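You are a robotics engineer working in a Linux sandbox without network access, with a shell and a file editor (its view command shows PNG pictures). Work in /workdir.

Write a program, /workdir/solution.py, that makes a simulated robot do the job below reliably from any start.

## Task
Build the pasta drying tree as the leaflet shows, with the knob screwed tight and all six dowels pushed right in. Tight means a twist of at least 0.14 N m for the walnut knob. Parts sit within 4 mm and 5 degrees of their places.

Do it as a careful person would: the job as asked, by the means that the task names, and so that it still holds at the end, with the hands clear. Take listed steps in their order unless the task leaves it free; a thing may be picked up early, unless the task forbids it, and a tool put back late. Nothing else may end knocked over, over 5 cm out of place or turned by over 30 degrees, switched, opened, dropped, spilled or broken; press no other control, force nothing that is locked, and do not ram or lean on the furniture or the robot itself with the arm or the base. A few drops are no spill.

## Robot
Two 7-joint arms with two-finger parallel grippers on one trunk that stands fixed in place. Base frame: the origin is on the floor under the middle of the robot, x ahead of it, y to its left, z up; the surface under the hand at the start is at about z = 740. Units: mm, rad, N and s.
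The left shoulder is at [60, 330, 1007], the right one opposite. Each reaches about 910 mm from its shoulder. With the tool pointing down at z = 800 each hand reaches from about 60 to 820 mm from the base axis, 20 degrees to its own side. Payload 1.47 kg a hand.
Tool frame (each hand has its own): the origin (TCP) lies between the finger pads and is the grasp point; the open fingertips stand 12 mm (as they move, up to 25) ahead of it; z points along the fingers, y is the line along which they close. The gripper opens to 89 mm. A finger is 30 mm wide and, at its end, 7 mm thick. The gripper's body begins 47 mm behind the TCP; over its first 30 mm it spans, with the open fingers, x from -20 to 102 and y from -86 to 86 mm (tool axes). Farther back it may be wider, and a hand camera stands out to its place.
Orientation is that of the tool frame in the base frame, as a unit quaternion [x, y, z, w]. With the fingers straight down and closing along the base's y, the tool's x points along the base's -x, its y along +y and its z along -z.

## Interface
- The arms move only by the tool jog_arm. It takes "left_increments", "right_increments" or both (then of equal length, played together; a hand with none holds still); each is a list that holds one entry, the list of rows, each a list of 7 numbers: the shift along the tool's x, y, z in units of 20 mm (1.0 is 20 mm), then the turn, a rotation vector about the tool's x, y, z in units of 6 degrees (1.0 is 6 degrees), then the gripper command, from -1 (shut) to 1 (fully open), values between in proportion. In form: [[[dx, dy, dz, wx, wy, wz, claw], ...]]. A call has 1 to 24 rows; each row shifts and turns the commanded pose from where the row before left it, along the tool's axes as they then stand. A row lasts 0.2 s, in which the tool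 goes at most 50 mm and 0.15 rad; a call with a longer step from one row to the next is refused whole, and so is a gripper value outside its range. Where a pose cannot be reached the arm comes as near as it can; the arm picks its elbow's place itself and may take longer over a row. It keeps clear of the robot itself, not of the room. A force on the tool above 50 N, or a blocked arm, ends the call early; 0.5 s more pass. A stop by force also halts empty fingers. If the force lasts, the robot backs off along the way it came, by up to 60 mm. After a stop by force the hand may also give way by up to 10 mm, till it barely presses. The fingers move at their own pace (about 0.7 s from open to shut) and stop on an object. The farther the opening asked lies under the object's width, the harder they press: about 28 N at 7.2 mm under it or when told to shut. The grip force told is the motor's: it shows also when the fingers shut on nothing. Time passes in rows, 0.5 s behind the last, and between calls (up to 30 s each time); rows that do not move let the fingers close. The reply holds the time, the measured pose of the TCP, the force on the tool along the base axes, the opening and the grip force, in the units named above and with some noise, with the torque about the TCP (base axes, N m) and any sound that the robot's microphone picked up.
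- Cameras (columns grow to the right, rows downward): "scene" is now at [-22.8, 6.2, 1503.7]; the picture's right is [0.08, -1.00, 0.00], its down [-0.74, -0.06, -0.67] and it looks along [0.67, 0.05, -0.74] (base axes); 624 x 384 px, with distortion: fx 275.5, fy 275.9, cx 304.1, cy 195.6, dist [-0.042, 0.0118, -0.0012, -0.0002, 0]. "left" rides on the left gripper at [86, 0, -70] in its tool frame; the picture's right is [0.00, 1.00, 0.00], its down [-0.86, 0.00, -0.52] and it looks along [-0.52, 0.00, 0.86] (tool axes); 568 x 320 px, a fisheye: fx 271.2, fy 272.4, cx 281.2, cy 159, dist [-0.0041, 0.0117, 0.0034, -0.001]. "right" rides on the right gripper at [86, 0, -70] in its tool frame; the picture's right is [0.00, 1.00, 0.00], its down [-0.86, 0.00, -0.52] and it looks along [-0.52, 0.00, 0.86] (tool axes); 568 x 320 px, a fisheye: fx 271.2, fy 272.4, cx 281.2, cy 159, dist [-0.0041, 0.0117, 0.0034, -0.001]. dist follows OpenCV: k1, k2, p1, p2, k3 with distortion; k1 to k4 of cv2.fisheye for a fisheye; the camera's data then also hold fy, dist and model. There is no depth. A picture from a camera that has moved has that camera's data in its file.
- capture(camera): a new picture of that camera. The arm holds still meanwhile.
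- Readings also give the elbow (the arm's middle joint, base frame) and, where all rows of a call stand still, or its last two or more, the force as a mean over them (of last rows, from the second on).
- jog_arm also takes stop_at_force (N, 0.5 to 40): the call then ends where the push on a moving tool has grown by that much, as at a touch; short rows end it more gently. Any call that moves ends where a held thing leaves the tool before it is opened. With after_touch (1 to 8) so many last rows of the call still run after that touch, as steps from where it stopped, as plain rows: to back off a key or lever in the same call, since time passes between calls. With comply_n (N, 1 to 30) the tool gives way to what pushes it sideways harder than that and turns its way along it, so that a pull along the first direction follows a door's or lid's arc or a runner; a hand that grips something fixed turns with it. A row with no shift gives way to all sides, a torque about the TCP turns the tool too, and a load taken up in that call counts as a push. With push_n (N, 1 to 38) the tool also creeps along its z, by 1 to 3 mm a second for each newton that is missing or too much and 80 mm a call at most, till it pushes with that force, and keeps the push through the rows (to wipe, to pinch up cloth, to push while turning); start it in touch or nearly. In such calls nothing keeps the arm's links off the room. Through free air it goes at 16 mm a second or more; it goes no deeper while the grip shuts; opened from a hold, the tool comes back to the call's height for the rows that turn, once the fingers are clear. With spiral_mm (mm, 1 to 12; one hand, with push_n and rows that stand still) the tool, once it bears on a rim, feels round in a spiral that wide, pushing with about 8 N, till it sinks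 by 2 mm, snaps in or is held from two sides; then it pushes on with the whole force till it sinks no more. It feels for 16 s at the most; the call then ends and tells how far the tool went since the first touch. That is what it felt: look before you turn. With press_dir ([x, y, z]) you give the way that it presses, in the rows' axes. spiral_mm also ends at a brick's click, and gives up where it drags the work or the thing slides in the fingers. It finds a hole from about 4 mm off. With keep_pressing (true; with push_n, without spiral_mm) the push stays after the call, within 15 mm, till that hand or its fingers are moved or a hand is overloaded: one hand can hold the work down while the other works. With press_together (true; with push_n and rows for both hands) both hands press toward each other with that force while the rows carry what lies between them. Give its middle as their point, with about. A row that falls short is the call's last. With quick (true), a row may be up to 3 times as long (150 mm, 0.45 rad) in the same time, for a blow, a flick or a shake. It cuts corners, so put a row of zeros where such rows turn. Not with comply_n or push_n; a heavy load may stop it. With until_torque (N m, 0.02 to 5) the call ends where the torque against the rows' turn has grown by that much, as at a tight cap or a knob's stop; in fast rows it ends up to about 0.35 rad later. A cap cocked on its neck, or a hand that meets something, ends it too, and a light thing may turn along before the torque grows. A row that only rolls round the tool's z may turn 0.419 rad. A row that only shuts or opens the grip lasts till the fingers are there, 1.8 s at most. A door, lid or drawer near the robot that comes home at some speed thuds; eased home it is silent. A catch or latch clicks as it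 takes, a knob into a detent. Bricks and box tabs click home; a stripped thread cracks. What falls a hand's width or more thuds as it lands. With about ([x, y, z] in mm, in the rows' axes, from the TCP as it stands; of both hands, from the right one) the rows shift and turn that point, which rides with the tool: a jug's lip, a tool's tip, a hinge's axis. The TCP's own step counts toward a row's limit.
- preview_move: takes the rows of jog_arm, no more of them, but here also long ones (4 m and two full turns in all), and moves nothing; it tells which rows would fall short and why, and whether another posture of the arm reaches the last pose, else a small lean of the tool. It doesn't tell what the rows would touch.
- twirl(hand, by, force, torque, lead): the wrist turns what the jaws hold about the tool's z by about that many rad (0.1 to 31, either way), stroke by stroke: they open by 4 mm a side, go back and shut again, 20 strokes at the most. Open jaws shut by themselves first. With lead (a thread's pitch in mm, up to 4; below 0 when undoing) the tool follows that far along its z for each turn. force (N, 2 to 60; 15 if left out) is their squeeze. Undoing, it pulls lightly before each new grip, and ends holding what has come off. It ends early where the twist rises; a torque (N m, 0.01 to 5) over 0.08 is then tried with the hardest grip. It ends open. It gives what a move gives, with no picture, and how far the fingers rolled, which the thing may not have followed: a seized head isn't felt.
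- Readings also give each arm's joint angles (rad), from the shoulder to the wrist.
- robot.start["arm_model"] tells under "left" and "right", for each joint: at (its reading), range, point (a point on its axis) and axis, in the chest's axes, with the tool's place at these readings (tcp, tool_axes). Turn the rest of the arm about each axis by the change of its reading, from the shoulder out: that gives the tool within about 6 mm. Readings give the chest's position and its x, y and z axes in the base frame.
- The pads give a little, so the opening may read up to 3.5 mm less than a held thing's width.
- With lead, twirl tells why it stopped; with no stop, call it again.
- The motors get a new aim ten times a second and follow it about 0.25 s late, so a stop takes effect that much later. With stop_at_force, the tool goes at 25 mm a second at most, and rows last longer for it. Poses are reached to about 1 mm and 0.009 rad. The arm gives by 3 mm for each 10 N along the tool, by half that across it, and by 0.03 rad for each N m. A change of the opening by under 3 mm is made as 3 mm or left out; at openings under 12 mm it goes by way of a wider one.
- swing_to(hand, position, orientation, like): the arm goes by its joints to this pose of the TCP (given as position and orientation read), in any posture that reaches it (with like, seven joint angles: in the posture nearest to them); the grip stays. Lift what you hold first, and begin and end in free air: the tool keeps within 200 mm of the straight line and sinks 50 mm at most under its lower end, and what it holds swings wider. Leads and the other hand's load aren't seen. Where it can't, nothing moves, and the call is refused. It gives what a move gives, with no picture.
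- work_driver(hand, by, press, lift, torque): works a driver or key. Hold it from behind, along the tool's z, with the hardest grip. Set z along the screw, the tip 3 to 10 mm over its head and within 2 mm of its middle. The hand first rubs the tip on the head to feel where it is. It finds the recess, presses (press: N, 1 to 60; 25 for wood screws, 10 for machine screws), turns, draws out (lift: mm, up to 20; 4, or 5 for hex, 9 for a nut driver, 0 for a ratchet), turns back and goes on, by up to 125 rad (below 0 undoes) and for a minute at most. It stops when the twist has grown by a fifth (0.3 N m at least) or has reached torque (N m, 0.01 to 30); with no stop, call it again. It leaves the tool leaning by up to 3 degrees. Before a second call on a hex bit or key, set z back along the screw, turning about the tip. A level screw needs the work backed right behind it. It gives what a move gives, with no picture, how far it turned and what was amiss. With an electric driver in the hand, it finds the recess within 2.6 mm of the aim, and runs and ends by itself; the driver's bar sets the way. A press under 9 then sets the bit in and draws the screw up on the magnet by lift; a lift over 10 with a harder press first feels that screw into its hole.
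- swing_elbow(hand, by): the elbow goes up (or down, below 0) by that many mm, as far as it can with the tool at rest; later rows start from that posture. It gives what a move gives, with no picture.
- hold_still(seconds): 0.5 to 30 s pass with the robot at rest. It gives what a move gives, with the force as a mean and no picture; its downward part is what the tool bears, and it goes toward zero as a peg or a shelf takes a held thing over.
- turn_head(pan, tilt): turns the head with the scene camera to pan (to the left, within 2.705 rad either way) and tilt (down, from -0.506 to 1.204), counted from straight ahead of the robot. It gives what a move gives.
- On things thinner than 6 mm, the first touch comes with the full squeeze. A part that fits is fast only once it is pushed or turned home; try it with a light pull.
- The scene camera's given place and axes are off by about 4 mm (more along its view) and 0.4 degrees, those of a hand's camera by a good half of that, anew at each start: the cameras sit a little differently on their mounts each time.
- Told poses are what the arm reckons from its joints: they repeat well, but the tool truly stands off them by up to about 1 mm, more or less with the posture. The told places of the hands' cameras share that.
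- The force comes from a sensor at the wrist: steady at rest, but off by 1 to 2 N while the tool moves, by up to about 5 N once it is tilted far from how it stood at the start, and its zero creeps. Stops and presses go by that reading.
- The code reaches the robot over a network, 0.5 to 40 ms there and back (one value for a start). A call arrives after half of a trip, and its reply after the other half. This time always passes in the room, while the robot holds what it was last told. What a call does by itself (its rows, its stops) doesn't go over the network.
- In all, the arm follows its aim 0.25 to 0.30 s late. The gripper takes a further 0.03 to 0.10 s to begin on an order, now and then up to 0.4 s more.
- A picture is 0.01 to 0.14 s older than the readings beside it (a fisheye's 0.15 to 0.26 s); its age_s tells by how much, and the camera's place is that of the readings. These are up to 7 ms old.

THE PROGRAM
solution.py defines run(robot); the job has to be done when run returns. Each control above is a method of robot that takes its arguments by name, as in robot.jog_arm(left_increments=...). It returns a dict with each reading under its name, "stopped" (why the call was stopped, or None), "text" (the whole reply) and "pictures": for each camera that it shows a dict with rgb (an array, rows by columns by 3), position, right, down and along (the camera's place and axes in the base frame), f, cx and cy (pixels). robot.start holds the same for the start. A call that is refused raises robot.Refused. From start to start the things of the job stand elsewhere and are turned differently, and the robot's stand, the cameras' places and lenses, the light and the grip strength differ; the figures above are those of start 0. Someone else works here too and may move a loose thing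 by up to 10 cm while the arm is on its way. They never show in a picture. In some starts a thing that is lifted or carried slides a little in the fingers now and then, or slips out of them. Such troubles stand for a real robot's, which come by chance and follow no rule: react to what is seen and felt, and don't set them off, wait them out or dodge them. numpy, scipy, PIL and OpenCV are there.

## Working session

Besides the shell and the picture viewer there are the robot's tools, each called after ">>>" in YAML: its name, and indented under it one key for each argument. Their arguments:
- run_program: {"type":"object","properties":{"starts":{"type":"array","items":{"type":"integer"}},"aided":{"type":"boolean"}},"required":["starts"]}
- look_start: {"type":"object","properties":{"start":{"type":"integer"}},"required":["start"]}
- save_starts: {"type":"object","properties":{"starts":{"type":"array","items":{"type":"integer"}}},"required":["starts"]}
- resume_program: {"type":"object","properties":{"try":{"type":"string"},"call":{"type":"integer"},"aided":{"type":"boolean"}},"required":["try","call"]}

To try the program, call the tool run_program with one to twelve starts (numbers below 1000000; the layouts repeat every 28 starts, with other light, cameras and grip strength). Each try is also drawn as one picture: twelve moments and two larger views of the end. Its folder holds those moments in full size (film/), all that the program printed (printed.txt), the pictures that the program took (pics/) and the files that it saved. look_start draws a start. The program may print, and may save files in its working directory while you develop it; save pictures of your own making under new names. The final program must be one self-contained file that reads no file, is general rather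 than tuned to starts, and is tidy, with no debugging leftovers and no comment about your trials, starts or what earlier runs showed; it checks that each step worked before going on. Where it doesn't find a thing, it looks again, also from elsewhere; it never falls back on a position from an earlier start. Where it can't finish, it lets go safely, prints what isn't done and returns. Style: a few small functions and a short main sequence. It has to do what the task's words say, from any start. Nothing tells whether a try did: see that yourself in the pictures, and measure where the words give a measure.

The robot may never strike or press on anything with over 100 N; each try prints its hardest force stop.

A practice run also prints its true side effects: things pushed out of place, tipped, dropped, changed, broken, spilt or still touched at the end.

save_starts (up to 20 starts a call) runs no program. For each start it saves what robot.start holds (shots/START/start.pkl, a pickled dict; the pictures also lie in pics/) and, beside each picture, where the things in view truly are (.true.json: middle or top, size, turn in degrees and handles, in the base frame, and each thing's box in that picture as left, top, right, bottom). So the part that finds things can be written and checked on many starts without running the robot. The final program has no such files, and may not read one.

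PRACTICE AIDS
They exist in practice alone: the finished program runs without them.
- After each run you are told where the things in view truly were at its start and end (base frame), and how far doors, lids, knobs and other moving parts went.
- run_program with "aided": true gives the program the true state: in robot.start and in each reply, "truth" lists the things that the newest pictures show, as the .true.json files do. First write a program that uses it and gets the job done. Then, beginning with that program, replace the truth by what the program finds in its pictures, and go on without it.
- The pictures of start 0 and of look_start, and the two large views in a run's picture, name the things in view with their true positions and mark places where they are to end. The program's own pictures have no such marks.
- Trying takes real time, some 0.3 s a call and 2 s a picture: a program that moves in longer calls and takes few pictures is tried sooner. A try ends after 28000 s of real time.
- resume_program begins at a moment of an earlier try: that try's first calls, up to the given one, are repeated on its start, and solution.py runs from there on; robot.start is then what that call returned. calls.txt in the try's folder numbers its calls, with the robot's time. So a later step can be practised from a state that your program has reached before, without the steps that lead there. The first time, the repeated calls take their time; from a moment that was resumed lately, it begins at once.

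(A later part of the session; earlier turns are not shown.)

```bash
cd /workdir; cat src/30_motion.py src/40_bench.py
```

```text
# ---------------------------------------------------------------- moving

STILL = [np.zeros(6)]


def beads(a, b, radius):
    """Balls (x, y, z, radius) strung from a to b."""
    count = int(np.linalg.norm(np.subtract(b, a)) / max(radius, 12)) + 2
    return np.column_stack([np.linspace(a, b, count), np.full(count, radius)])


def placed(T, balls):
    """Balls carried by a pose, or by each of a stack of poses."""
    centres = balls[:, :3] @ np.swapaxes(T[..., :3, :3], -1, -2) + T[..., None, :3, 3]
    return np.concatenate([centres, np.broadcast_to(balls[:, 3:], centres[..., :1].shape)], -1)


BULK = {
    "foot": np.vstack([(0, 0, 42, 36), *[(*p, 20) for p in ring(16, 66, 8)], *[(*p, 22) for p in ring(8, 38, 4)]]),
    "post": beads(10 * Z, 305 * Z, 16),
    "hub": np.array([(*p, 23) for p in ring(6, 23, 18)]),
    "knob": np.array([(0, 0, 19, 19)]),
    "dowel": beads(0 * Z, DOWEL_LENGTH * Z, 6),
    "rest": np.vstack([beads((-100, v, REST_HEIGHT), (100, v, REST_HEIGHT), 6) for v in range(-100, 101, 40)]),
}


def hand_bulk(width):
    """The gripper and its camera as balls in the tool frame."""
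    y, tip = width / 2, fingertip(width)
    finger = np.array([(9, y + 4, tip - 6, 6), (-9, y + 4, tip - 6, 6), (9, y + 4, tip - 18, 7),
                       (-9, y + 4, tip - 18, 7), (0, y + 8, tip - 36, 16), (0, y + 17, tip - 56, 21),
                       (0, 42, -80, 28)])
    return np.vstack([finger, finger * (1, -1, 1, 1), beads((0, 0, -90), (0, 0, -200), 44),
                      (86, 0, -76, 27), (62, 0, -112, 24), (-55, 0, -110, 24)])


class Arm:
    """The kinematics of one arm. Postures come in stacks, one row of joint angles each."""

    REST = np.array([0, 0, 0, 1.8, 0, 0.6, 0])
    STIFF = np.array([0.3, 0.3, 1, 0.3, 0.3, 0.1, 0.1])

    def __init__(self, start, side):
        model = start["arm_model"][side]
        chest = np.array(start["chest position"])
        self.zero, (self.low, self.high) = np.array(model["at"]), np.transpose(model["range"])
        self.home = frame(chest + model["tcp"], model["tool_axes"][2], model["tool_axes"][0])
        self.lines, self.twists = np.zeros((7, 4, 2)), np.zeros((7, 4, 4))
        for i, (point, axis) in enumerate(zip(chest + model["point"], map(unit, model["axis"]))):
            self.lines[i] = np.column_stack([(*point, 1), (*axis, 0)])
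            self.twists[i, :3] = np.column_stack([np.cross(np.eye(3), axis), np.cross(point, axis)])
        self.shoulder = self.lines[0, :3, 0]

    def chain(self, q):
        """Tool poses, with a point on each joint's axis and that axis."""
        T, lines = np.eye(4), []
        for angle, twist, line in zip((q - self.zero).T[..., None, None], self.twists, self.lines):
            T = T @ (np.eye(4) + np.sin(angle) * twist + (1 - np.cos(angle)) * (twist @ twist))
            lines.append(T @ line)
        lines = np.stack(lines, 1)
        return T @ self.home, lines[..., :3, 0], lines[..., :3, 1]

    def solve(self, goals, q, relax=25):
        """Postures for tool poses, from first guesses; also tells which reach them."""
        for k in range(relax + 8):
            T, points, axes = self.chain(q)
            turn = Rotation.from_matrix(goals[..., :3, :3] @ np.swapaxes(T[:, :3, :3], 1, 2))
            miss = np.hstack([(goals[..., :3, 3] - T[:, :3, 3]) / 300, turn.as_rotvec()])[..., None]
            Jt = np.concatenate([np.cross(axes, T[:, None, :3, 3] - points) / 300, axes], 2)
            J = np.swapaxes(Jt, 1, 2)
            ease = ((self.REST - q) * self.STIFF * (0.3 if k < relax else 0))[..., None]
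            damping = np.eye(6) * (1e-2 if k < relax else 3e-4)
            step = (Jt @ np.linalg.solve(J @ Jt + damping, miss - J @ ease) + ease)[..., 0]
            step /= np.maximum(1, np.abs(step).max(1, keepdims=True) / 0.4)
            q = np.clip(q + step, self.low + 0.15, self.high - 0.15)
        return q, np.linalg.norm(miss, axis=(1, 2)) < 0.002

    def guesses(self, goal):
        q = np.tile(self.REST, (6, 1))
        q[:, 0] = np.radians(heading(goal[:3, 3] - self.shoulder)) * self.lines[0, 2, 1]
        q[:, 4], q[:, 5] = (-1.2, 0, 1.2) * 2, np.repeat((0.8, -0.6), 3)
        q[:, 6] = -q[:, 4]
        return q

    def strain(self, q):
        """Grows as a posture nears a joint's stop, a stretched elbow or a straight wrist."""
        to_stop = np.minimum(q - self.low, self.high - q)
        return (4 * np.maximum(0, 0.6 - to_stop).sum(1) + 3 * np.maximum(0, 1.1 - q[:, 3])
                + 2 * np.maximum(0, 0.3 - np.abs(q[:, 5])) + 0.1 * np.abs(q[:, 2::2]).sum(1))

    def column(self, radius):
        """The arm's fixed base as balls."""
        return np.array([(*self.shoulder - drop * Z, radius) for drop in (0, 80, 160, 240)])

    def bulk(self, q, carried):
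        """The arm, from the middle of its upper part on, and what it carries as balls."""
        T, points, _ = self.chain(q)
        links = [points[:, a] + t * (points[:, b] - points[:, a]) for a, b, t in
                 [(1, 3, 0.6), (1, 3, 1), (3, 5, 0.25), (3, 5, 0.5), (3, 5, 0.75), (3, 5, 1), (5, 6, 1)]]
        radii = np.broadcast_to(np.array([75, 75, 65, 60, 60, 58, 52])[:, None], (len(q), 7, 1))
        return np.concatenate([np.concatenate([np.stack(links, 1), radii], 2), placed(T, carried)], 1)


class Hand(Arm):
    """One arm of the robot with its gripper and camera."""

    def __init__(self, bench, side):
        super().__init__(bench.robot.start, side)
        self.bench, self.side, self.claw = bench, side, 1.0
        self.mount, self.trust = HAND_CAMERA, 0.0
        self.load, self.grasp = None, None

    def read(self, name):
        return np.array(self.bench.reply[f"{self.side}_{name}"])

    @property
    def tool(self):
        T = pose(self.read("position"))
        T[:3, :3] = Rotation.from_quat(self.read("orientation")).as_matrix()
        return T

    @property
    def other(self):
        return self.bench.left if self is self.bench.right else self.bench.right

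    @property
    def width(self):
        return float(self.read("gripper_width"))

    def carried(self, width=None):
        balls = hand_bulk(self.width if width is None else width)
        return np.vstack([balls, placed(self.grasp, BULK[kind_of(self.load)])]) if self.load else balls

    def increments(self, rows):
        """Rows of shifts (mm) and turns (degrees) in the tool's axes as jog_arm takes them."""
        rows = [[*map(float, np.divide(row, (20, 20, 20, 6, 6, 6))), self.claw] for row in rows]
        return {f"{self.side}_increments": [rows]}

    def jog(self, rows, **options):
        return not any(self.bench.call("jog_arm", **self.increments(rows[i:i + 24]), **options)["stopped"]
                       for i in range(0, len(rows), 24))

    def rows_to(self, goal, count):
        """Rows that take the tool straight to a pose."""
        way = inv(self.tool) @ goal
        shift, turn = way[:3, 3] / count, turn_of(way) / count
        return [[*carry(pose(turn=-turn * i), shift), *turn] for i in range(count)]

    def go(self, goal, step=20.0, exact=False, **options):
        """Moves the tool straight to a pose; False if it was stopped on the way."""
        for tolerance in (0.2, 1.0)[:1 + exact]:
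            way = inv(self.tool) @ goal
            size = max(np.linalg.norm(way[:3, 3]), 3 * np.linalg.norm(turn_of(way)))
            if size > tolerance and not self.jog(self.rows_to(goal, int(size / step) + 1) + STILL * 2, **options):
                return False
        return True

    def grip(self, width):
        self.claw = float(np.clip(2 * width / OPEN - 1, -1, 1))
        self.jog(STILL * 4)
        return self.width

    def open(self):
        if self.width < OPEN - 2:
            self.grip(OPEN)

    def choose(self, plans, width=None, spare=(), costs=0):
        """Of several plans, each a row of tool poses, takes the easiest that is free all along.

        The things in spare may be touched after the first pose. Gives the plan's number and its
        first posture, or None."""
        plans = np.array(plans)
        if not len(plans):
            return None
        q = np.vstack([np.vstack([self.guesses(plan[0]), self.read("joint angles")]) for plan in plans])
        cost = np.repeat(costs + np.zeros(len(plans)), 7)
        for i, goals in enumerate(np.repeat(plans, 7, 0).swapaxes(0, 1)):
            q, reached = self.solve(goals, q, relax=0 if i else 35)
            first = q if i == 0 else first
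            gap = self.bench.gap(self, self.bulk(q, self.carried(width)), spare if i else ())
            cost += (self.strain(q) + np.maximum(0, 1 - gap / 25)) / plans.shape[1]
            cost[~reached | (gap < (0 if i else 6))] = np.inf
        cost += 0.08 * np.abs(first - self.read("joint angles")).sum(1)
        return (cost.argmin() // 7, first[cost.argmin()]) if np.isfinite(cost.min()) else None

    def route(self, goal, detour):
        """Postures to pass through on a free way to a goal posture."""
        start, carried = self.read("joint angles"), self.carried()
        gap = lambda q: self.bench.gap(self, self.bulk(q, carried))
        ends = gap(np.array([start, goal]))

        def free(a, b):
            q = np.linspace(a, b, int(np.abs(b - a).max() / 0.03) + 2)
            need = np.min([end - 2 + 60 * np.abs(q - at).max(1) for end, at in zip(ends, (start, goal))], 0)
            return bool((gap(q) > np.minimum(need, 25)).all())

        if not detour and free(start, goal):
            return [goal]
        dice = self.bench.dice
        stops = start + dice.random((500, 1)) * (goal - start)
        stops += dice.normal(size=stops.shape) * dice.uniform(0.1 + 0.2 * detour, 0.7, (500, 1))
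        stops = np.clip(stops, self.low + 0.25, self.high - 0.25)
        stops = sorted(stops[gap(stops) > 35], key=lambda q: np.abs(q - start).sum() + np.abs(q - goal).sum())
        outward, inward = [], []
        for q in stops:
            leaves, arrives = free(start, q), free(q, goal)
            if leaves and arrives:
                return [q, goal]
            pairs = [(q, b) for b in inward[:8]] if leaves else [(a, q) for a in outward[:8]] if arrives else []
            for a, b in pairs:
                if free(a, b):
                    return [a, b, goal]
            outward += [q] * leaves
            inward += [q] * arrives
        raise Trouble(f"the {self.side} hand has no free way")

    def swing(self, goal):
        """Moves the joints straight to a posture."""
        start = self.read("joint angles")
        for q in np.linspace(start, goal, int(np.abs(goal - start).max() / 0.7) + 2)[1:]:
            T = self.chain(q[None])[0][0]
            reply = self.bench.call("swing_to", hand=self.side, position=T[:3, 3].tolist(), like=q.tolist(),
                                    orientation=Rotation.from_matrix(T[:3, :3]).as_quat().tolist())
            if reply["stopped"]:
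                raise Trouble(f"the {self.side} arm was stopped: {reply['stopped']}")

    def travel(self, plans, costs=0, **options):
        """Takes the arm to the start of the best plan and gives that plan's number.

        Where the robot refuses a way, it tries detours and other plans."""
        for attempt in range(5):
            choice = self.choose(plans, costs=costs + attempt / 2 * self.bench.dice.random(len(plans)), **options)
            if choice is None:
                break
            with suppress(self.bench.robot.Refused):
                for stop in self.route(choice[1], detour=attempt > 0):
                    self.swing(stop)
                self.bench.call("hold_still", seconds=0.6)
                return choice[0]
        raise Trouble(f"the {self.side} hand cannot get there")

    def park(self):
        side = np.sign(self.shoulder[1])
        self.travel([[leaning((330, side * 620, 1080), side * 45, 30)]])

    def look(self):
        """Takes a picture. Open fingers in it show how the camera sits on its mount."""
        picture = self.bench.robot.capture(camera=self.side)["pictures"][self.side]
        if self.width > OPEN - 1 and self.trust < 0.97:
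            T, share = fit(lambda eye: finger_edges(self.width), np.eye(4), [View(picture, HAND_CAMERA)],
                           np.eye(4), (2, 2, 3, 0.2, 0.2, 0.2), (14, 8, 4, 2, 2))
            if share > self.trust:
                self.mount, self.trust = inv(T) @ HAND_CAMERA, share
        return self.bench.masked(View(picture, self.tool @ self.mount))


# ---------------------------------------------------------------- the things on the table

class Bench:
    """The robot's hands, and where the things on its table are believed to be."""

    def __init__(self, robot):
        self.robot, self.reply = robot, robot.start
        self.hands = self.left, self.right = Hand(self, "left"), Hand(self, "right")
        self.parts, self.built, self.dice = {}, ["foot"], np.random.default_rng(0)
        self.table, self.size, self.leaflet = None, None, pose((760, 0, TABLE))

    def call(self, control, **arguments):
        """Runs a control of the robot, and notices when a part has left the fingers."""
        self.reply = getattr(self.robot, control)(**arguments)
        for hand in self.hands:
            if hand.load and hand.width < OPENINGS[hand.load][1]:
                name, hand.load = hand.load, None
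                raise Trouble(f"the {name} has slipped out of the fingers")
        return self.reply

    def go_both(self, left, right):
        """Moves both tools a short way at once."""
        self.call("jog_arm", **self.left.increments(self.left.rows_to(left, 1) + STILL),
                  **self.right.increments(self.right.rows_to(right, 1) + STILL))

    def inside(self, places):
        """How far places lie within the table's edge."""
        return (self.size - np.abs(carry(inv(self.table), places)[..., :2])).min(-1)

    def gap(self, hand, balls, spare=()):
        """For each set of balls, the least distance to the room, the parts and the other arm.

        A held part also has to stay over the table."""
        other = hand.other
        things = np.vstack([other.bulk(other.read("joint angles")[None], other.carried())[0],
                            other.column(155), hand.column(120)]
                           + [placed(T, BULK[kind_of(name)]) for name, T in self.parts.items()
                              if name not in (*spare, hand.load, other.load)])
        centres, radii = balls[:, 1:, :3], balls[:, 1:, 3]
        squares = (centres ** 2).sum(-1)[..., None] - 2 * centres @ things[:, :3].T + (things[:, :3] ** 2).sum(1)
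        u, v, w = np.moveaxis(carry(inv(self.leaflet), centres), -1, 0)
        gaps = [(np.sqrt(np.abs(squares)) - things[:, 3]).min(-1), w + 6,
                np.max([0.34 * w - 0.94 * u, np.abs(v) - 220, w - 275], 0),
                np.maximum(800 - np.abs(centres[..., 1]), w - 200)]
        over = self.inside(centres[:, -len(BULK[hand.load]):].mean(1)) if hand.load else np.inf
        return np.minimum((np.min(gaps, 0) - radii).min(-1), over)

    def masked(self, view):
        """The view with the fingers of both hands marked as hidden."""
        for hand in self.hands:
            y, tip = hand.width / 2, fingertip(hand.width)
            pad = product((-16, 16), (y - 1, y + 8), (tip, tip - 40))
            link = [*product((-16, 16), (y + 3, y + 17), (tip - 26, tip - 42)),
                    *product((-20, 20), (12, 55), (-75, -60))]
            for corners, side in product((list(pad), link), (1, -1)):
                view.hide(carry(hand.tool, np.multiply(corners, (1, side, 1))))
        return view

    def cleared(self, view, name):
        """A copy of the view in which held parts, and those built on top of this one, are hidden."""
        view = copy.deepcopy(view)
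        above = self.built[self.built.index(name) + 1:] if name in self.built else []
        held = [(hand.load, hand.tool @ hand.grasp) for hand in self.hands if hand.load]
        for other, T in held + [(other, self.parts[other]) for other in above]:
            for corners in SHAPES[kind_of(other)][0]:
                view.hide(carry(T, corners))
        return view

    def survey(self):
        """Clears the view and finds the table, the tree and the loose parts with the head's camera."""
        names = ["dowel"] * ("dowel" in self.parts) if "knob" in self.built else ["rest", "post", "hub", "knob"]
        names = ["foot"] + [name for name in names if name not in (*self.built, self.left.load, self.right.load)]
        for hand in self.hands:
            hover(hand) if hand.load else hand.park()
        for pan, tilt, enough in ((0, 0.85, 0.55), (0.25, 0.75, 0.5), (-0.25, 0.95, 0.45), (0, 0.85, 0.35)):
            self.call("turn_head", pan=pan, tilt=tilt)
            view = View(self.robot.capture(camera="scene")["pictures"]["scene"])
            if self.table is None:
                self.table, self.size = Plan(view, 0).table_top()
                _, place, angle = sightings("leaflet", view)[0]
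                self.leaflet = pose(place, angle * Z)
            for name in list(names):
                score, place, angle = sightings(name, self.cleared(view, "post"))[0]
                print("SEAT sighting", name, round(score, 2), place, angle)
                if score < enough:
                    continue
                names.remove(name)
                if name != "foot" or "post" not in self.built:
                    self.parts[name] = resting(name, place, angle)[0]
                elif apart(place, self.parts[name][:3, 3]) > 18:
                    self.move(name, moved(self.parts[name], place - self.parts[name][:3, 3]))
            if not names:
                return
        raise Trouble("not found: " + ", ".join(names))

    def guesses(self, name, view):
        """Poses near which a part may be, the likeliest first."""
        believed = self.parts[name]
        yield believed
        if name in self.built[1:]:
            for (radius, count), turn in product(((0, 1), (10, 5), (24, 10)), (20, -20, 0)):
                yield from (believed @ pose(radius * level(360 * k / count), turn * Z) for k in range(count))
            return
        for _, place, angle in sightings(name, view, 2):
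            if apart(place, middle(name, believed)) < 160:
                standing = name == "foot" and "post" in self.built
                yield from [moved(believed, place - believed[:3, 3])] if standing else resting(name, place, angle)

    def find(self, name, view):
        """Measures a part that rests on the table or in the tree; False if the view does not show it."""
        shape = "disc" if name == "foot" and "post" in self.built else name
        view, before, fits = self.cleared(view, name), middle(name, self.parts[name]), []
        for guess in self.guesses(name, view):
            rise, lean = (1, 6) if name == "knob" and guess[2, 2] < 0.99 else (2 if name == "dowel" else 0.3, 0.05)
            leeway = (15, 15, rise, lean, lean, 0.05 if shape == "disc" else 15)
            T, share = fit_part(shape, guess, [view], pose(middle(name, guess)), leeway)
            another = name == "dowel" and apart(middle(name, T), before) > 22
            fits.append((share - 0.35 * another, share, T))
            if fits[-1][0] > 0.9:
                break
        _, share, T = max(fits, key=lambda result: result[0])
        if share > 0.55:
            self.move(name, T)
        return share > 0.55

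    def build(self, name, T):
        self.parts[name] = T
        self.built.append(name)

    def move(self, name, T):
        """Notes a part's new pose; a part of the tree takes the others along."""
        change = T @ inv(self.parts[name])
        for other in self.built if name in self.built else [name]:
            self.parts[other] = change @ self.parts[other]


def middle(name, T):
    return carry(T, LENGTHS[kind_of(name)] / 2 * Z)


def resting(kind, place, angle):
    """The poses in which a part may rest at a place where its pattern was seen."""
    def lying(height, angle, rise=0):
        return frame(place + height * Z, level(angle) + rise * Z, Z) @ pose(-LENGTHS[kind] / 2 * Z)

    if kind == "post":
        return [lying(13, angle + 180), lying(13, angle)]
    if kind == "dowel":
        return [lying(REST_HEIGHT, angle + 180), lying(DOWEL_RADIUS, angle + 180)]
    if kind == "knob":
        return [pose(place), pose(place + KNOB_HEIGHT * Z, 180 * X), *(lying(16.6, 45 * k, 0.27) for k in range(8))]
    return [pose(place, (angle + turn) * Z) for turn in (0, 20, 40)]
```

```bash
cd /workdir; cat src/50_handling.py src/60_steps.py
```

```text
# ---------------------------------------------------------------- handling parts

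# For each part: the opening to come with, and the range of the opening once it is held.
OPENINGS = {"post": (50, 23, 31), "hub": (OPEN, 75, 82), "knob": (60, 28, 36), "dowel": (30, 5, 11.5)}


def fingers_low(G, width):
    """How far over the table the fingertips are at a tool pose."""
    return carry(G, list(product((-15, 15), (-width / 2, width / 2), [fingertip(0)])))[:, 2].min() - TABLE


def slant(grasp):
    """The tilt of the tool at which a part in this grasp stands upright."""
    return np.degrees(np.arctan2(grasp[0, 2], -grasp[2, 2]))


def grasps(bench, name):
    """The tool poses that can take a resting part, each with a cost."""
    T, found = bench.parts[name], []
    if name == "post":
        return [(T @ leaning((14.6, 0, z), 180, tilt), abs(z - 100) / 25 + abs(tilt - 75) / 10)
                for z in (70, 100, 135, 170) for tilt in (75, 90)]
    if name == "hub":
        best = 50 if apart(bench.parts["foot"][:3, 3], bench.right.shoulder) < 780 else 70
        return [(T @ leaning(28 * Z, 30 + 60 * k, tilt), abs(tilt - best) / 12)
                for k in range(6) for tilt in (35, 50, 60)]
    if name == "knob":
        headings = range(-180, 180, 30) if abs(T[2, 2]) > 0.9 else heading(T[:3, 2]) + np.array([0, 180])
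        for towards, tilt in product(headings, (0, 35, 58, -32)):
            G = leaning(carry(T, 22 * Z), towards, tilt) @ pose(-11 * Z)
            G = moved(G, max(0, 1.5 - fingers_low(G, 0)) * Z)
            found.append((G, abs(slant(inv(G) @ T) - 5) / 3))
        return found
    for way, roll in product((1, -1), (0, 10, -10, 20, -20, 30, -30)):
        axis = frame(middle(name, T), Z, way * T[:3, 2]) @ pose(-30 * X, roll * X)
        rise = (7.5 if axis[2, 3] > TABLE + 11 else 1) - fingers_low(axis @ leaning((0, 0, 0), 0, 55), 38)
        found.append((axis @ leaning(rise / np.cos(np.radians(roll)) * Z, 0, 55), abs(roll) / 12))
    return found


def backed(T, by=60):
    """A tool pose drawn back and up from T."""
    return moved(T, by * (0.7 * Z - T[:3, 2]))


def approaches(bench, name):
    """The ways to pick a part up, as arguments for a hand's choose or travel."""
    options, costs = zip(*grasps(bench, name))
    return dict(plans=[[backed(G), G, moved(G, 70 * Z)] for G in options], costs=costs,
                spare=[name, "rest"], width=OPENINGS[name][0])


def change(name, before, after):
    """How far a part has moved, in mm, with a degree counted as one."""
    turn = turn_of(inv(before) @ after)[:2 if name == "knob" else 3]
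    return max(np.linalg.norm(middle(name, after) - middle(name, before)), np.linalg.norm(turn))


def pick_up(hand, name):
    """Takes a part off the table, checking its place up to the moment the fingers close."""
    bench, (opening, least, most) = hand.bench, OPENINGS[name]
    for _ in range(6):
        believed, ways = bench.parts[name], approaches(bench, name)
        hand.open()
        planned = ways["plans"][hand.travel(**ways)][1]
        start = hand.tool
        if not bench.find(name, hand.look()):
            raise Trouble(f"the {name} is not where it was")
        if change(name, believed, bench.parts[name]) > 8:
            continue
        grasp = min((G for G, _ in grasps(bench, name)), key=lambda G: np.linalg.norm((G - planned) * (99, 99, 99, 1)))
        hand.grip(opening)
        hand.go(backed(grasp, 25))
        hand.go(grasp, exact=True, stop_at_force=7)
        believed = bench.parts[name]
        if (np.linalg.norm((hand.tool - grasp)[:3, 3]) < 2.5 and bench.find(name, hand.look())
                and change(name, believed, bench.parts[name]) < 2.5):
            break
        hand.go(start)
    else:
        raise Trouble(f"the {name} does not stay in place")
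    if not least < hand.grip(0) < most:
        raise Trouble(f"the fingers missed the {name}")
    hand.load, hand.grasp = name, inv(hand.tool) @ bench.parts[name]
    if name == "dowel" and hand.grasp[2, 2] > 0:
        hand.grasp = hand.grasp @ pose(DOWEL_LENGTH * Z, 180 * X)
    hand.go(moved(hand.tool, 70 * Z), step=12)
    if name == "knob":
        check_load(hand, [hand.look()])


def rolls_in_fingers(hand):
    """The grasps that agree with the opening: the post, taken across its corners, may have rolled."""
    if hand.load != "post":
        return [hand.grasp]
    rolled = np.degrees(np.arccos(min(hand.width / POST_CORNERS, 1)))
    believed = wrap(heading(inv(hand.grasp)[:3, 1]) - 30, 60)
    return [hand.grasp @ pose(turn=(believed - roll) * Z) for roll in (rolled, -rolled)]


def check_load(hand, views):
    """Measures how the held part sits in the fingers, where it may have slid or turned."""
    name, tool, fits = hand.load, hand.tool, []
    leeway = (4, 0.5, 4, 0.5, 4, 4 if name == "post" else 0.5)
    for x, z, turn in product((0, 9, -9), (0, 9, -9), (0, 12, -12)):
        for grasp, channel in product(rolls_in_fingers(hand), (None, "any")):
            guess = tool @ pose((x, 0, z), turn * Y) @ grasp
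            held_at = carry(guess, inv(grasp)[2, 3] * Z)
            about = frame(held_at, guess[:3, 2], np.cross(tool[:3, 1], guess[:3, 2]))
            T, share = fit_part(name, guess, views, about, leeway, channel)
            fits.append((share - min(0.02 * change(name, tool @ grasp, T), 0.2), T))
        score, T = max(fits, key=lambda result: result[0])
        if score > 0.7:
            break
    if score < 0.25:
        raise Trouble(f"the {name} is not seen in the fingers")
    hand.grasp = inv(tool) @ T


def let_go(hand, back=60):
    """Opens the fingers round a part that stands by itself, and draws back."""
    if hand.load:
        hand.bench.parts[hand.load] = hand.tool @ hand.grasp
    hand.load = None
    hand.grip(min(hand.width + 22, OPEN))
    hand.go(backed(hand.tool, back))


def hover(hand, side=None):
    """Takes the held part to just over a free spot of the table, ready to be laid down.

    The spot lies near the given y, or else on the hand's own side."""
    bench, name = hand.bench, hand.load
    near = (560, (150 if hand is bench.left else -470) if side is None else side)
    tilts = wrap(slant(hand.grasp) + np.array([90, -90] if name in ("post", "dowel") else [0, 90, -90, 180]))
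    tilt = tilts[np.argmin(np.maximum(np.abs(tilts - 14), 52))]
    height = TABLE - carry(leaning((0, 0, 0), 0, tilt) @ hand.grasp, np.vstack(SHAPES[name][0]))[:, 2].min()
    others = np.vstack([placed(T, BULK[kind_of(other)]) for other, T in bench.parts.items() if other != name])
    spots = []
    for x, y, towards in product(range(440, 800, 60), range(-530, 500, 60), range(0, 360, 45)):
        G = leaning((x, y, height), towards, tilt)
        balls = placed(G @ hand.grasp, BULK[name])
        room = np.linalg.norm(balls[:, None, :2] - others[:, :2], axis=2).min()
        if room > 50 and bench.inside(balls[:, :3]).min() > 110:
            spots.append((apart(near, (x, y)) / 200 - min(room, 150) / 150, [moved(G, 30 * Z), moved(G, 8 * Z)]))
    spots = sorted(spots, key=lambda spot: spot[0])[:80]
    hand.travel([plan for _, plan in spots], costs=[cost for cost, _ in spots])


def put_down(hand, side=None):
    """Lays the held part on the table, upright if the grasp allows."""
    hover(hand, side)
    hand.go(moved(hand.tool, -18 * Z), stop_at_force=3)
    hand.go(moved(hand.tool, -22 * Z), step=1.5, stop_at_force=3)
    press(hand, -Z, 1.5, rows=12)
    let_go(hand)


def bring_within_reach(hand, name):
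    """Has the other hand fetch a part that this one cannot get at."""
    if hand.load != name and hand.choose(**approaches(hand.bench, name)) is None:
        hand.park()
        pick_up(hand.other, name)
        put_down(hand.other, 60)
        hand.other.park()


def take(hand, name):
    """Gets a part into a hand as building needs it: the knob has to be held from straight above."""
    for _ in range(6):
        if hand.load != name:
            bring_within_reach(hand, name)
            pick_up(hand, name)
        if name != "knob" or abs(slant(hand.grasp)) < 15:
            return
        put_down(hand)
    raise Trouble(f"the {name} does not stay upright")


def press(hand, way, force, rows=10, **options):
    """Pushes the tool along a direction with a force."""
    hand.jog(STILL * rows, push_n=force, press_dir=(way @ hand.tool[:3, :3]).tolist(), **options)


# ---------------------------------------------------------------- the steps

# For each part: what it sits on, how high, how deep it goes on, and from where its seat is seen.
SEATS = {"post": ("foot", SOCKET_TOP - SOCKET_DEPTH, SOCKET_DEPTH, (-70, 125, 40)),
         "hub": ("post", POST_SHOULDER, POST_LENGTH - POST_SHOULDER, (-105, 30, 5)),
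         "knob": ("hub", HUB_HEIGHT, 10, (-62, 0, 45))}


def hold_over(hand, name):
    """Brings the held part just over its seat, lined up by the hand's camera. Gives the seat's pose."""
    bench, (below, height, depth, viewpoint) = hand.bench, SEATS[name]
    tool = lambda seat, up: bench.parts[below] @ pose(up * Z) @ seat @ inv(hand.grasp)
    for _ in range(4):
        seats = [pose(height * Z, turn * Z) for turn in range(0, 360, 30 if name == "knob" else 60)] * 2
        plans = []
        for i, seat in enumerate(seats):
            T = tool(seat, 0)
            aside = np.multiply(viewpoint, (1, 1 if i < len(seats) / 2 else -1, 1))
            plans.append([moved(T, carry(frame((0, 0, 0), Z, T[:3, 0] + T[:3, 2]), aside)), tool(seat, depth + 20), T])
        seat = seats[hand.travel(plans, spare=bench.built)]
        view, believed = hand.look(), bench.parts[below]
        check_load(hand, [view])
        if not bench.find(below, view):
            raise Trouble(f"the {below} is not where it was")
        if change(below, believed, bench.parts[below]) < 12:
            break
    hand.go(moved(hand.tool, max(0, tool(seat, depth + 20)[2, 3] - hand.tool[2, 3]) * Z))
    hand.go(tool(seat, depth + 20))
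    check_load(hand, [hand.look()])
    hand.go(tool(seat, depth + 4), step=8, exact=True)
    return bench.parts[below] @ seat


def push_on(bench, name):
    """Fits the post into the foot, or the hub onto the post."""
    hand = bench.right
    take(hand, name)
    for _ in range(3):
        seat = hold_over(hand, name)
        over = hand.tool
        press(hand, -Z, 20, spiral_mm=4)
        bench.call("hold_still", seconds=0.6)
        print("SEAT", name, (inv(seat) @ hand.tool @ hand.grasp)[:3, 3], turn_of(inv(seat) @ hand.tool @ hand.grasp))
        if (inv(seat) @ hand.tool @ hand.grasp)[2, 3] < SEATS[name][2] / 6:
            let_go(hand)
            return bench.build(name, seat)
        hand.go(moved(hand.tool, (over[2, 3] + 15 - hand.tool[2, 3]) * Z), step=8)
    raise Trouble(f"the {name} does not go home")


def way_to_work(bench):
    """The shift that takes the tree to where the right hand can work on it from above."""
    spots = np.linspace((500, -190, TABLE), (700, -190, TABLE), 41)
    return (spots[np.argmax(bench.inside(spots) > FOOT_RADIUS + 30)] - bench.parts["foot"][:3, 3]) * (1, 1, 0)


def slide_tree(hand, most):
    """Slides the tree towards its work place, the post held low down with a finger behind it."""
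    bench, post = hand.bench, hand.bench.parts["post"]
    way = unit(way_to_work(bench)) * min(np.linalg.norm(way_to_work(bench)), most)
    ends = [(post @ G, moved(post, way) @ pose(turn=turn * Z) @ G) for turn in (0, 20, -20, 40, -40)
            for G in (leaning(70 * Z, towards, 72) for towards in range(30, 390, 60))]
    hand.open()
    start, end = ends[hand.travel([[a @ pose(-90 * Z), a, b, b @ pose(-90 * Z)] for a, b in ends], spare=bench.built,
                                  costs=[abs(a[:3, 2] @ unit(way)) + abs(b[:3, 2] @ unit(way)) for a, b in ends])]
    if not bench.find("foot", hand.look()):
        raise Trouble("the tree is not where it was")
    if change("post", post, bench.parts["post"]) > 20:
        return
    if not (hand.go(bench.parts["post"] @ inv(post) @ start, exact=True, stop_at_force=7) and 22 < hand.grip(0) < 31):
        raise Trouble("the fingers missed the post")
    hand.go(end, step=8)
    bench.move("post", end @ inv(start) @ post)
    hand.open()
    hand.go(hand.tool @ pose(-90 * Z))
    if not bench.find("foot", hand.look()):
        raise Trouble("the tree has not come along")


def set_knob(bench):
    """Takes the knob, moves the tree within reach and sets the knob on the stud. Gives its seat."""
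    hand = bench.right
    if apart(bench.parts["foot"][:3, 3], bench.left.shoulder) > 870 and not hand.load:
        slide_tree(hand, 100)
    take(hand, "knob")
    for _ in range(3):
        if np.linalg.norm(way_to_work(bench)) > 25:
            hover(hand)
            slide_tree(bench.left, 400)
    bench.left.park()
    seat = hold_over(hand, "knob")
    for feel in ({}, {"spiral_mm": 3}):
        press(hand, -Z, 7, **feel)
        print("SEAT knob", (inv(seat) @ hand.tool @ hand.grasp)[:3, 3])
        if (inv(seat) @ hand.tool @ hand.grasp)[2, 3] < 8:
            hand.load = None
            return seat
    hand.go(moved(hand.tool, 30 * Z))
    raise Trouble("the knob does not find the stud")


def turn_knob(hand, seat, way):
    """Turns the knob down (1) till it is tight or up (-1) till it is off; gives the turns that took."""
    turns = 0
    for _ in range(8):
        hand.grip(50)
        hand.go(leaning(carry(seat, KNOB_HEIGHT * Z), heading(hand.tool[:3, 0]), 0), stop_at_force=5)
        reply = hand.bench.call("twirl", hand=hand.side, by=10 * way, force=15, torque=KNOB_TORQUE, lead=way)
        turns += reply["fingers rolled"] / (2 * np.pi)
        if reply["stopped"]:
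            return turns if "torque" in reply["stopped"] else 0
    return 0


def screw_knob(bench):
    """Screws the knob on. Unless it comes tight at the end of its thread, it is taken off again."""
    hand, seat = bench.right, set_knob(bench)
    if turn_knob(hand, seat, 1) < 4:
        turn_knob(hand, seat, -1)
        if OPENINGS["knob"][1] < hand.width < OPENINGS["knob"][2]:
            hand.load, hand.grasp, hand.claw = "knob", inv(leaning(33 * Z, 0, 0)), -1
            hand.go(moved(hand.tool, 30 * Z))
        raise Trouble("the knob does not run down its thread")
    let_go(hand)
    bench.build("knob", seat)


def hold_hub(bench, headings, turn=0):
    """Takes the hub by its top edge, the camera at one of these headings, with room for a turn."""
    hand, hub = bench.right, bench.parts["hub"]
    grips = [leaning((HUB_HEIGHT + 6) * Z, towards, 0) for towards in headings]
    hand.open()
    grip = grips[hand.travel([[hub @ G @ pose(-50 * Z), hub @ G, hub @ pose(turn=turn * Z) @ G] for G in grips],
                             spare=bench.built)]
    if not bench.find("hub", hand.look()):
        raise Trouble("the hub is not where it was")
    grip = bench.parts["hub"] @ grip
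    if not (hand.go(grip @ pose(-10 * Z), exact=True, stop_at_force=6)
            and hand.go(grip, stop_at_force=6) and 76 < hand.grip(0) < 83):
        raise Trouble("the fingers missed the hub")


def release_hub(bench):
    bench.right.grip(OPEN)
    bench.right.go(moved(bench.right.tool, 50 * Z))


def turn_tree(bench, face):
    """Turns the tree on the table till a hole faces the left arm; any hole may be the first."""
    hand, hub = bench.right, bench.parts["hub"]
    angle = wrap(heading(bench.left.shoulder - hub[:3, 3]) - 20 - heading(hub[:3, 0]) - 60 * face)
    if bench.built[-1] == "knob":
        bench.parts["hub"] = hub @ pose(turn=(angle - wrap(angle, 60)) * Z)
        angle = wrap(angle, 60)
    if abs(angle) > 10:
        slack = 7 * np.sign(angle)
        hold_hub(bench, range(30, 390, 60), angle + slack)
        start = hand.tool
        hand.go(start @ pose(turn=-(angle + slack) * Z), step=12)
        hand.jog([(0, 0, 0, 0, 0, slack / 2)] * 2 + STILL * 2)
        bench.move("hub", hand.tool @ inv(start) @ bench.parts["hub"])
        release_hub(bench)


def look_at_hub(hand):
    """A hand's view with its camera pose trimmed so that the hub shows where it is believed to be."""
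    view, hub = hand.look(), hand.bench.parts["hub"]
    T, share = fit_part("hub", hub, [hand.bench.cleared(view, "hub")], view.camera, (1.5, 1.5, 1.5, 0.3, 0.3, 0.3))
    if share > 0.5:
        view.camera = hub @ inv(T) @ view.camera
    return view


def squeeze(bench, way, force, travel):
    """Pushes the left hand along a line, up to a force or a travel, and eases off again.

    The right hand leans against the push, so that the tree stays upright and the dowel cannot jam."""
    left, right = bench.left, bench.right
    start, steady, zero = left.tool, right.tool, left.read("wrist_force")
    for aim in (force, 0):
        for _ in range(30):
            gone = (left.tool - start)[:3, 3] @ way
            more = aim - (zero - left.read("wrist_force")) @ way
            print("SEAT", round(gone, 1), round(aim - more, 1), (left.read("wrist_force") - zero + (aim - more) * way), (right.tool - steady)[:3, 3], right.width)
            if np.sign(aim - 1) * more < 2 or (aim and gone > travel):
                break
            give = ARM_GIVE * np.clip(more, -20, 8) * way
            bench.go_both(moved(start, gone * way + give), moved(steady, -give))
    bench.go_both(moved(left.tool, (steady - right.tool)[:3, 3]), steady)


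def start_dowel(bench, face):
    """Lines the held dowel up with a hole, by both hands' cameras, and pushes it in as far as the grip can."""
    hand, mouth, steady = bench.left, bench.parts["hub"] @ hole_mouth(face), bench.right.tool
    tool = lambda roll, out: mouth @ pose(out * Z, roll * Z) @ inv(hand.grasp)
    depth = lambda: -(inv(bench.right.tool @ inv(steady) @ mouth) @ hand.tool @ hand.grasp)[2, 3]
    rolls = [roll for roll in range(0, 360, 10) if abs(tool(roll, 0)[2, 1]) < 0.3 and tool(roll, 0)[2, 2] < -0.4]
    roll = rolls[hand.travel([[tool(roll, out) for out in (50, 8, -HOLE_DEPTH)] for roll in rolls], spare=bench.built,
                             costs=[abs(tool(roll, 0)[2, 1]) for roll in rolls])]
    check_load(hand, [hand.look()])
    for _ in range(3):
        for out in (20, 7):
            hand.go(tool(roll, out), stop_at_force=5)
            check_load(hand, [look_at_hub(hand), look_at_hub(bench.right)])
        hand.go(tool(roll, 3), exact=True, stop_at_force=4)
        if not hand.go(tool(roll, -6), stop_at_force=4):
            press(hand, -mouth[:3, 2], 8, spiral_mm=3)
            press(hand, -mouth[:3, 2], 1, rows=12)
        print("SEAT started", round(depth(), 1))
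        if depth() > 4:
            squeeze(bench, -mouth[:3, 2], 30, HOLE_DEPTH + 1 - depth())
            return let_go(hand)
    hand.go(tool(roll, 40))
    raise Trouble("the dowel does not find its hole")


def see_dowel(bench, face):
    """Looks down on a dowel in the hub with the left camera and gives its pose."""
    hand, mouth = bench.left, bench.parts["hub"] @ hole_mouth(face)
    hand.open()
    hand.travel([[mouth @ pose((-up, 0, out), 180 * Y) @ pose(turn=-35 * Y)] for up in (90, 110) for out in (150, 170)])
    view = look_at_hub(hand)
    view.hide(carry(bench.parts["hub"], SHAPES["hub"][0][0]))
    T, share = max((fit_part("dowel", mouth @ pose(turn=droop * Y) @ pose(-depth * Z), [view], mouth, (0.3, 0.3, 10, 2, 1, 0.1), "any")
                    for depth, droop in ((HOLE_DEPTH, 1), (18, 2), (10, 4))), key=lambda result: result[1])
    print("SEAT seen", -(inv(mouth) @ T)[2, 3].round(1), turn_of(inv(mouth) @ T), round(share, 2))
    if share < 0.4:
        bench.parts["dowel"] = bench.parts.pop(bench.built.pop())
        raise Trouble("the dowel is not in its hole")
    return T


def push_home(bench, face):
    """Pushes on a dowel's end with the tips of the shut fingers. Gives how deep it then sits."""
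    hand, mouth, dowel = bench.left, bench.parts["hub"] @ hole_mouth(face), see_dowel(bench, face)
    ends = [dowel @ pose((DOWEL_LENGTH + fingertip(0)) * Z, roll * Z) @ pose(turn=180 * Y) for roll in (0, 30, -30)]
    hand.grip(0)
    end = ends[hand.travel([[G @ pose(-30 * Z), G @ pose(20 * Z)] for G in ends], spare=bench.built, costs=(0, 1, 1))]
    hand.go(end @ pose(-7 * Z), exact=True, stop_at_force=3)
    squeeze(bench, end[:3, 2], 38, 35)
    depth = DOWEL_LENGTH + fingertip(0) - np.linalg.norm((hand.tool - mouth)[:3, 3])
    hand.go(end @ pose(-30 * Z))
    print("SEAT felt", round(depth, 1))
    return depth


def fit_dowel(bench, face):
    name, rest = f"dowel {face}", bench.parts["rest"]
    turn_tree(bench, face)
    if name not in bench.built:
        if "dowel" not in bench.parts:
            across = rest[:3, 1] * np.sign(rest[0, 1])
            bench.parts["dowel"] = resting("dowel", rest[:3, 3] + (40 * face - 100) * across, heading(rest[:3, 0]))[0]
        bring_within_reach(bench.left, "dowel")
        hold_hub(bench, (60 * face + 30, 60 * face - 30))
        take(bench.left, "dowel")
        start_dowel(bench, face)
        del bench.parts["dowel"]
        bench.build(name, bench.parts["hub"] @ hole_mouth(face) @ pose(-HOLE_DEPTH * Z))
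        release_hub(bench)
    hold_hub(bench, (60 * face + 90, 60 * face - 90))
    if not any(push_home(bench, face) > HOLE_DEPTH - 4 for _ in range(2)):
        raise Trouble("the dowel does not go home")
    release_hub(bench)


def free_hands(bench):
    """Draws back each hand that carries nothing."""
    for hand in bench.hands:
        if not hand.load:
            let_go(hand)


def clear_away(bench):
    """Lays down whatever is still held and takes both arms out of the way."""
    for hand in bench.hands:
        if hand.load:
            put_down(hand)
        hand.park()


def insist(bench, step, *arguments):
    """Does a step; after a setback it looks over the table and tries again. False if it keeps failing."""
    for attempt in range(6):
        try:
            if attempt:
                bench.survey()
            step(bench, *arguments)
            return True
        except (Trouble, bench.robot.Refused) as trouble:
            print(f"Setback: {trouble}")
            with suppress(Trouble, bench.robot.Refused):
                free_hands(bench)
    return False


def run(robot):
    bench = Bench(robot)
    if (insist(bench, Bench.survey) and insist(bench, push_on, "post")
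            and insist(bench, push_on, "hub") and insist(bench, screw_knob)):
        missing = [f"dowel {face + 1}" for face in range(6) if not insist(bench, fit_dowel, face)]
    else:
        missing = [name for name in ("post", "hub", "knob", "dowels") if name not in bench.built]
    insist(bench, clear_away)
    print("Not done: " + ", ".join(missing) if missing else "The drying tree is built.")
```

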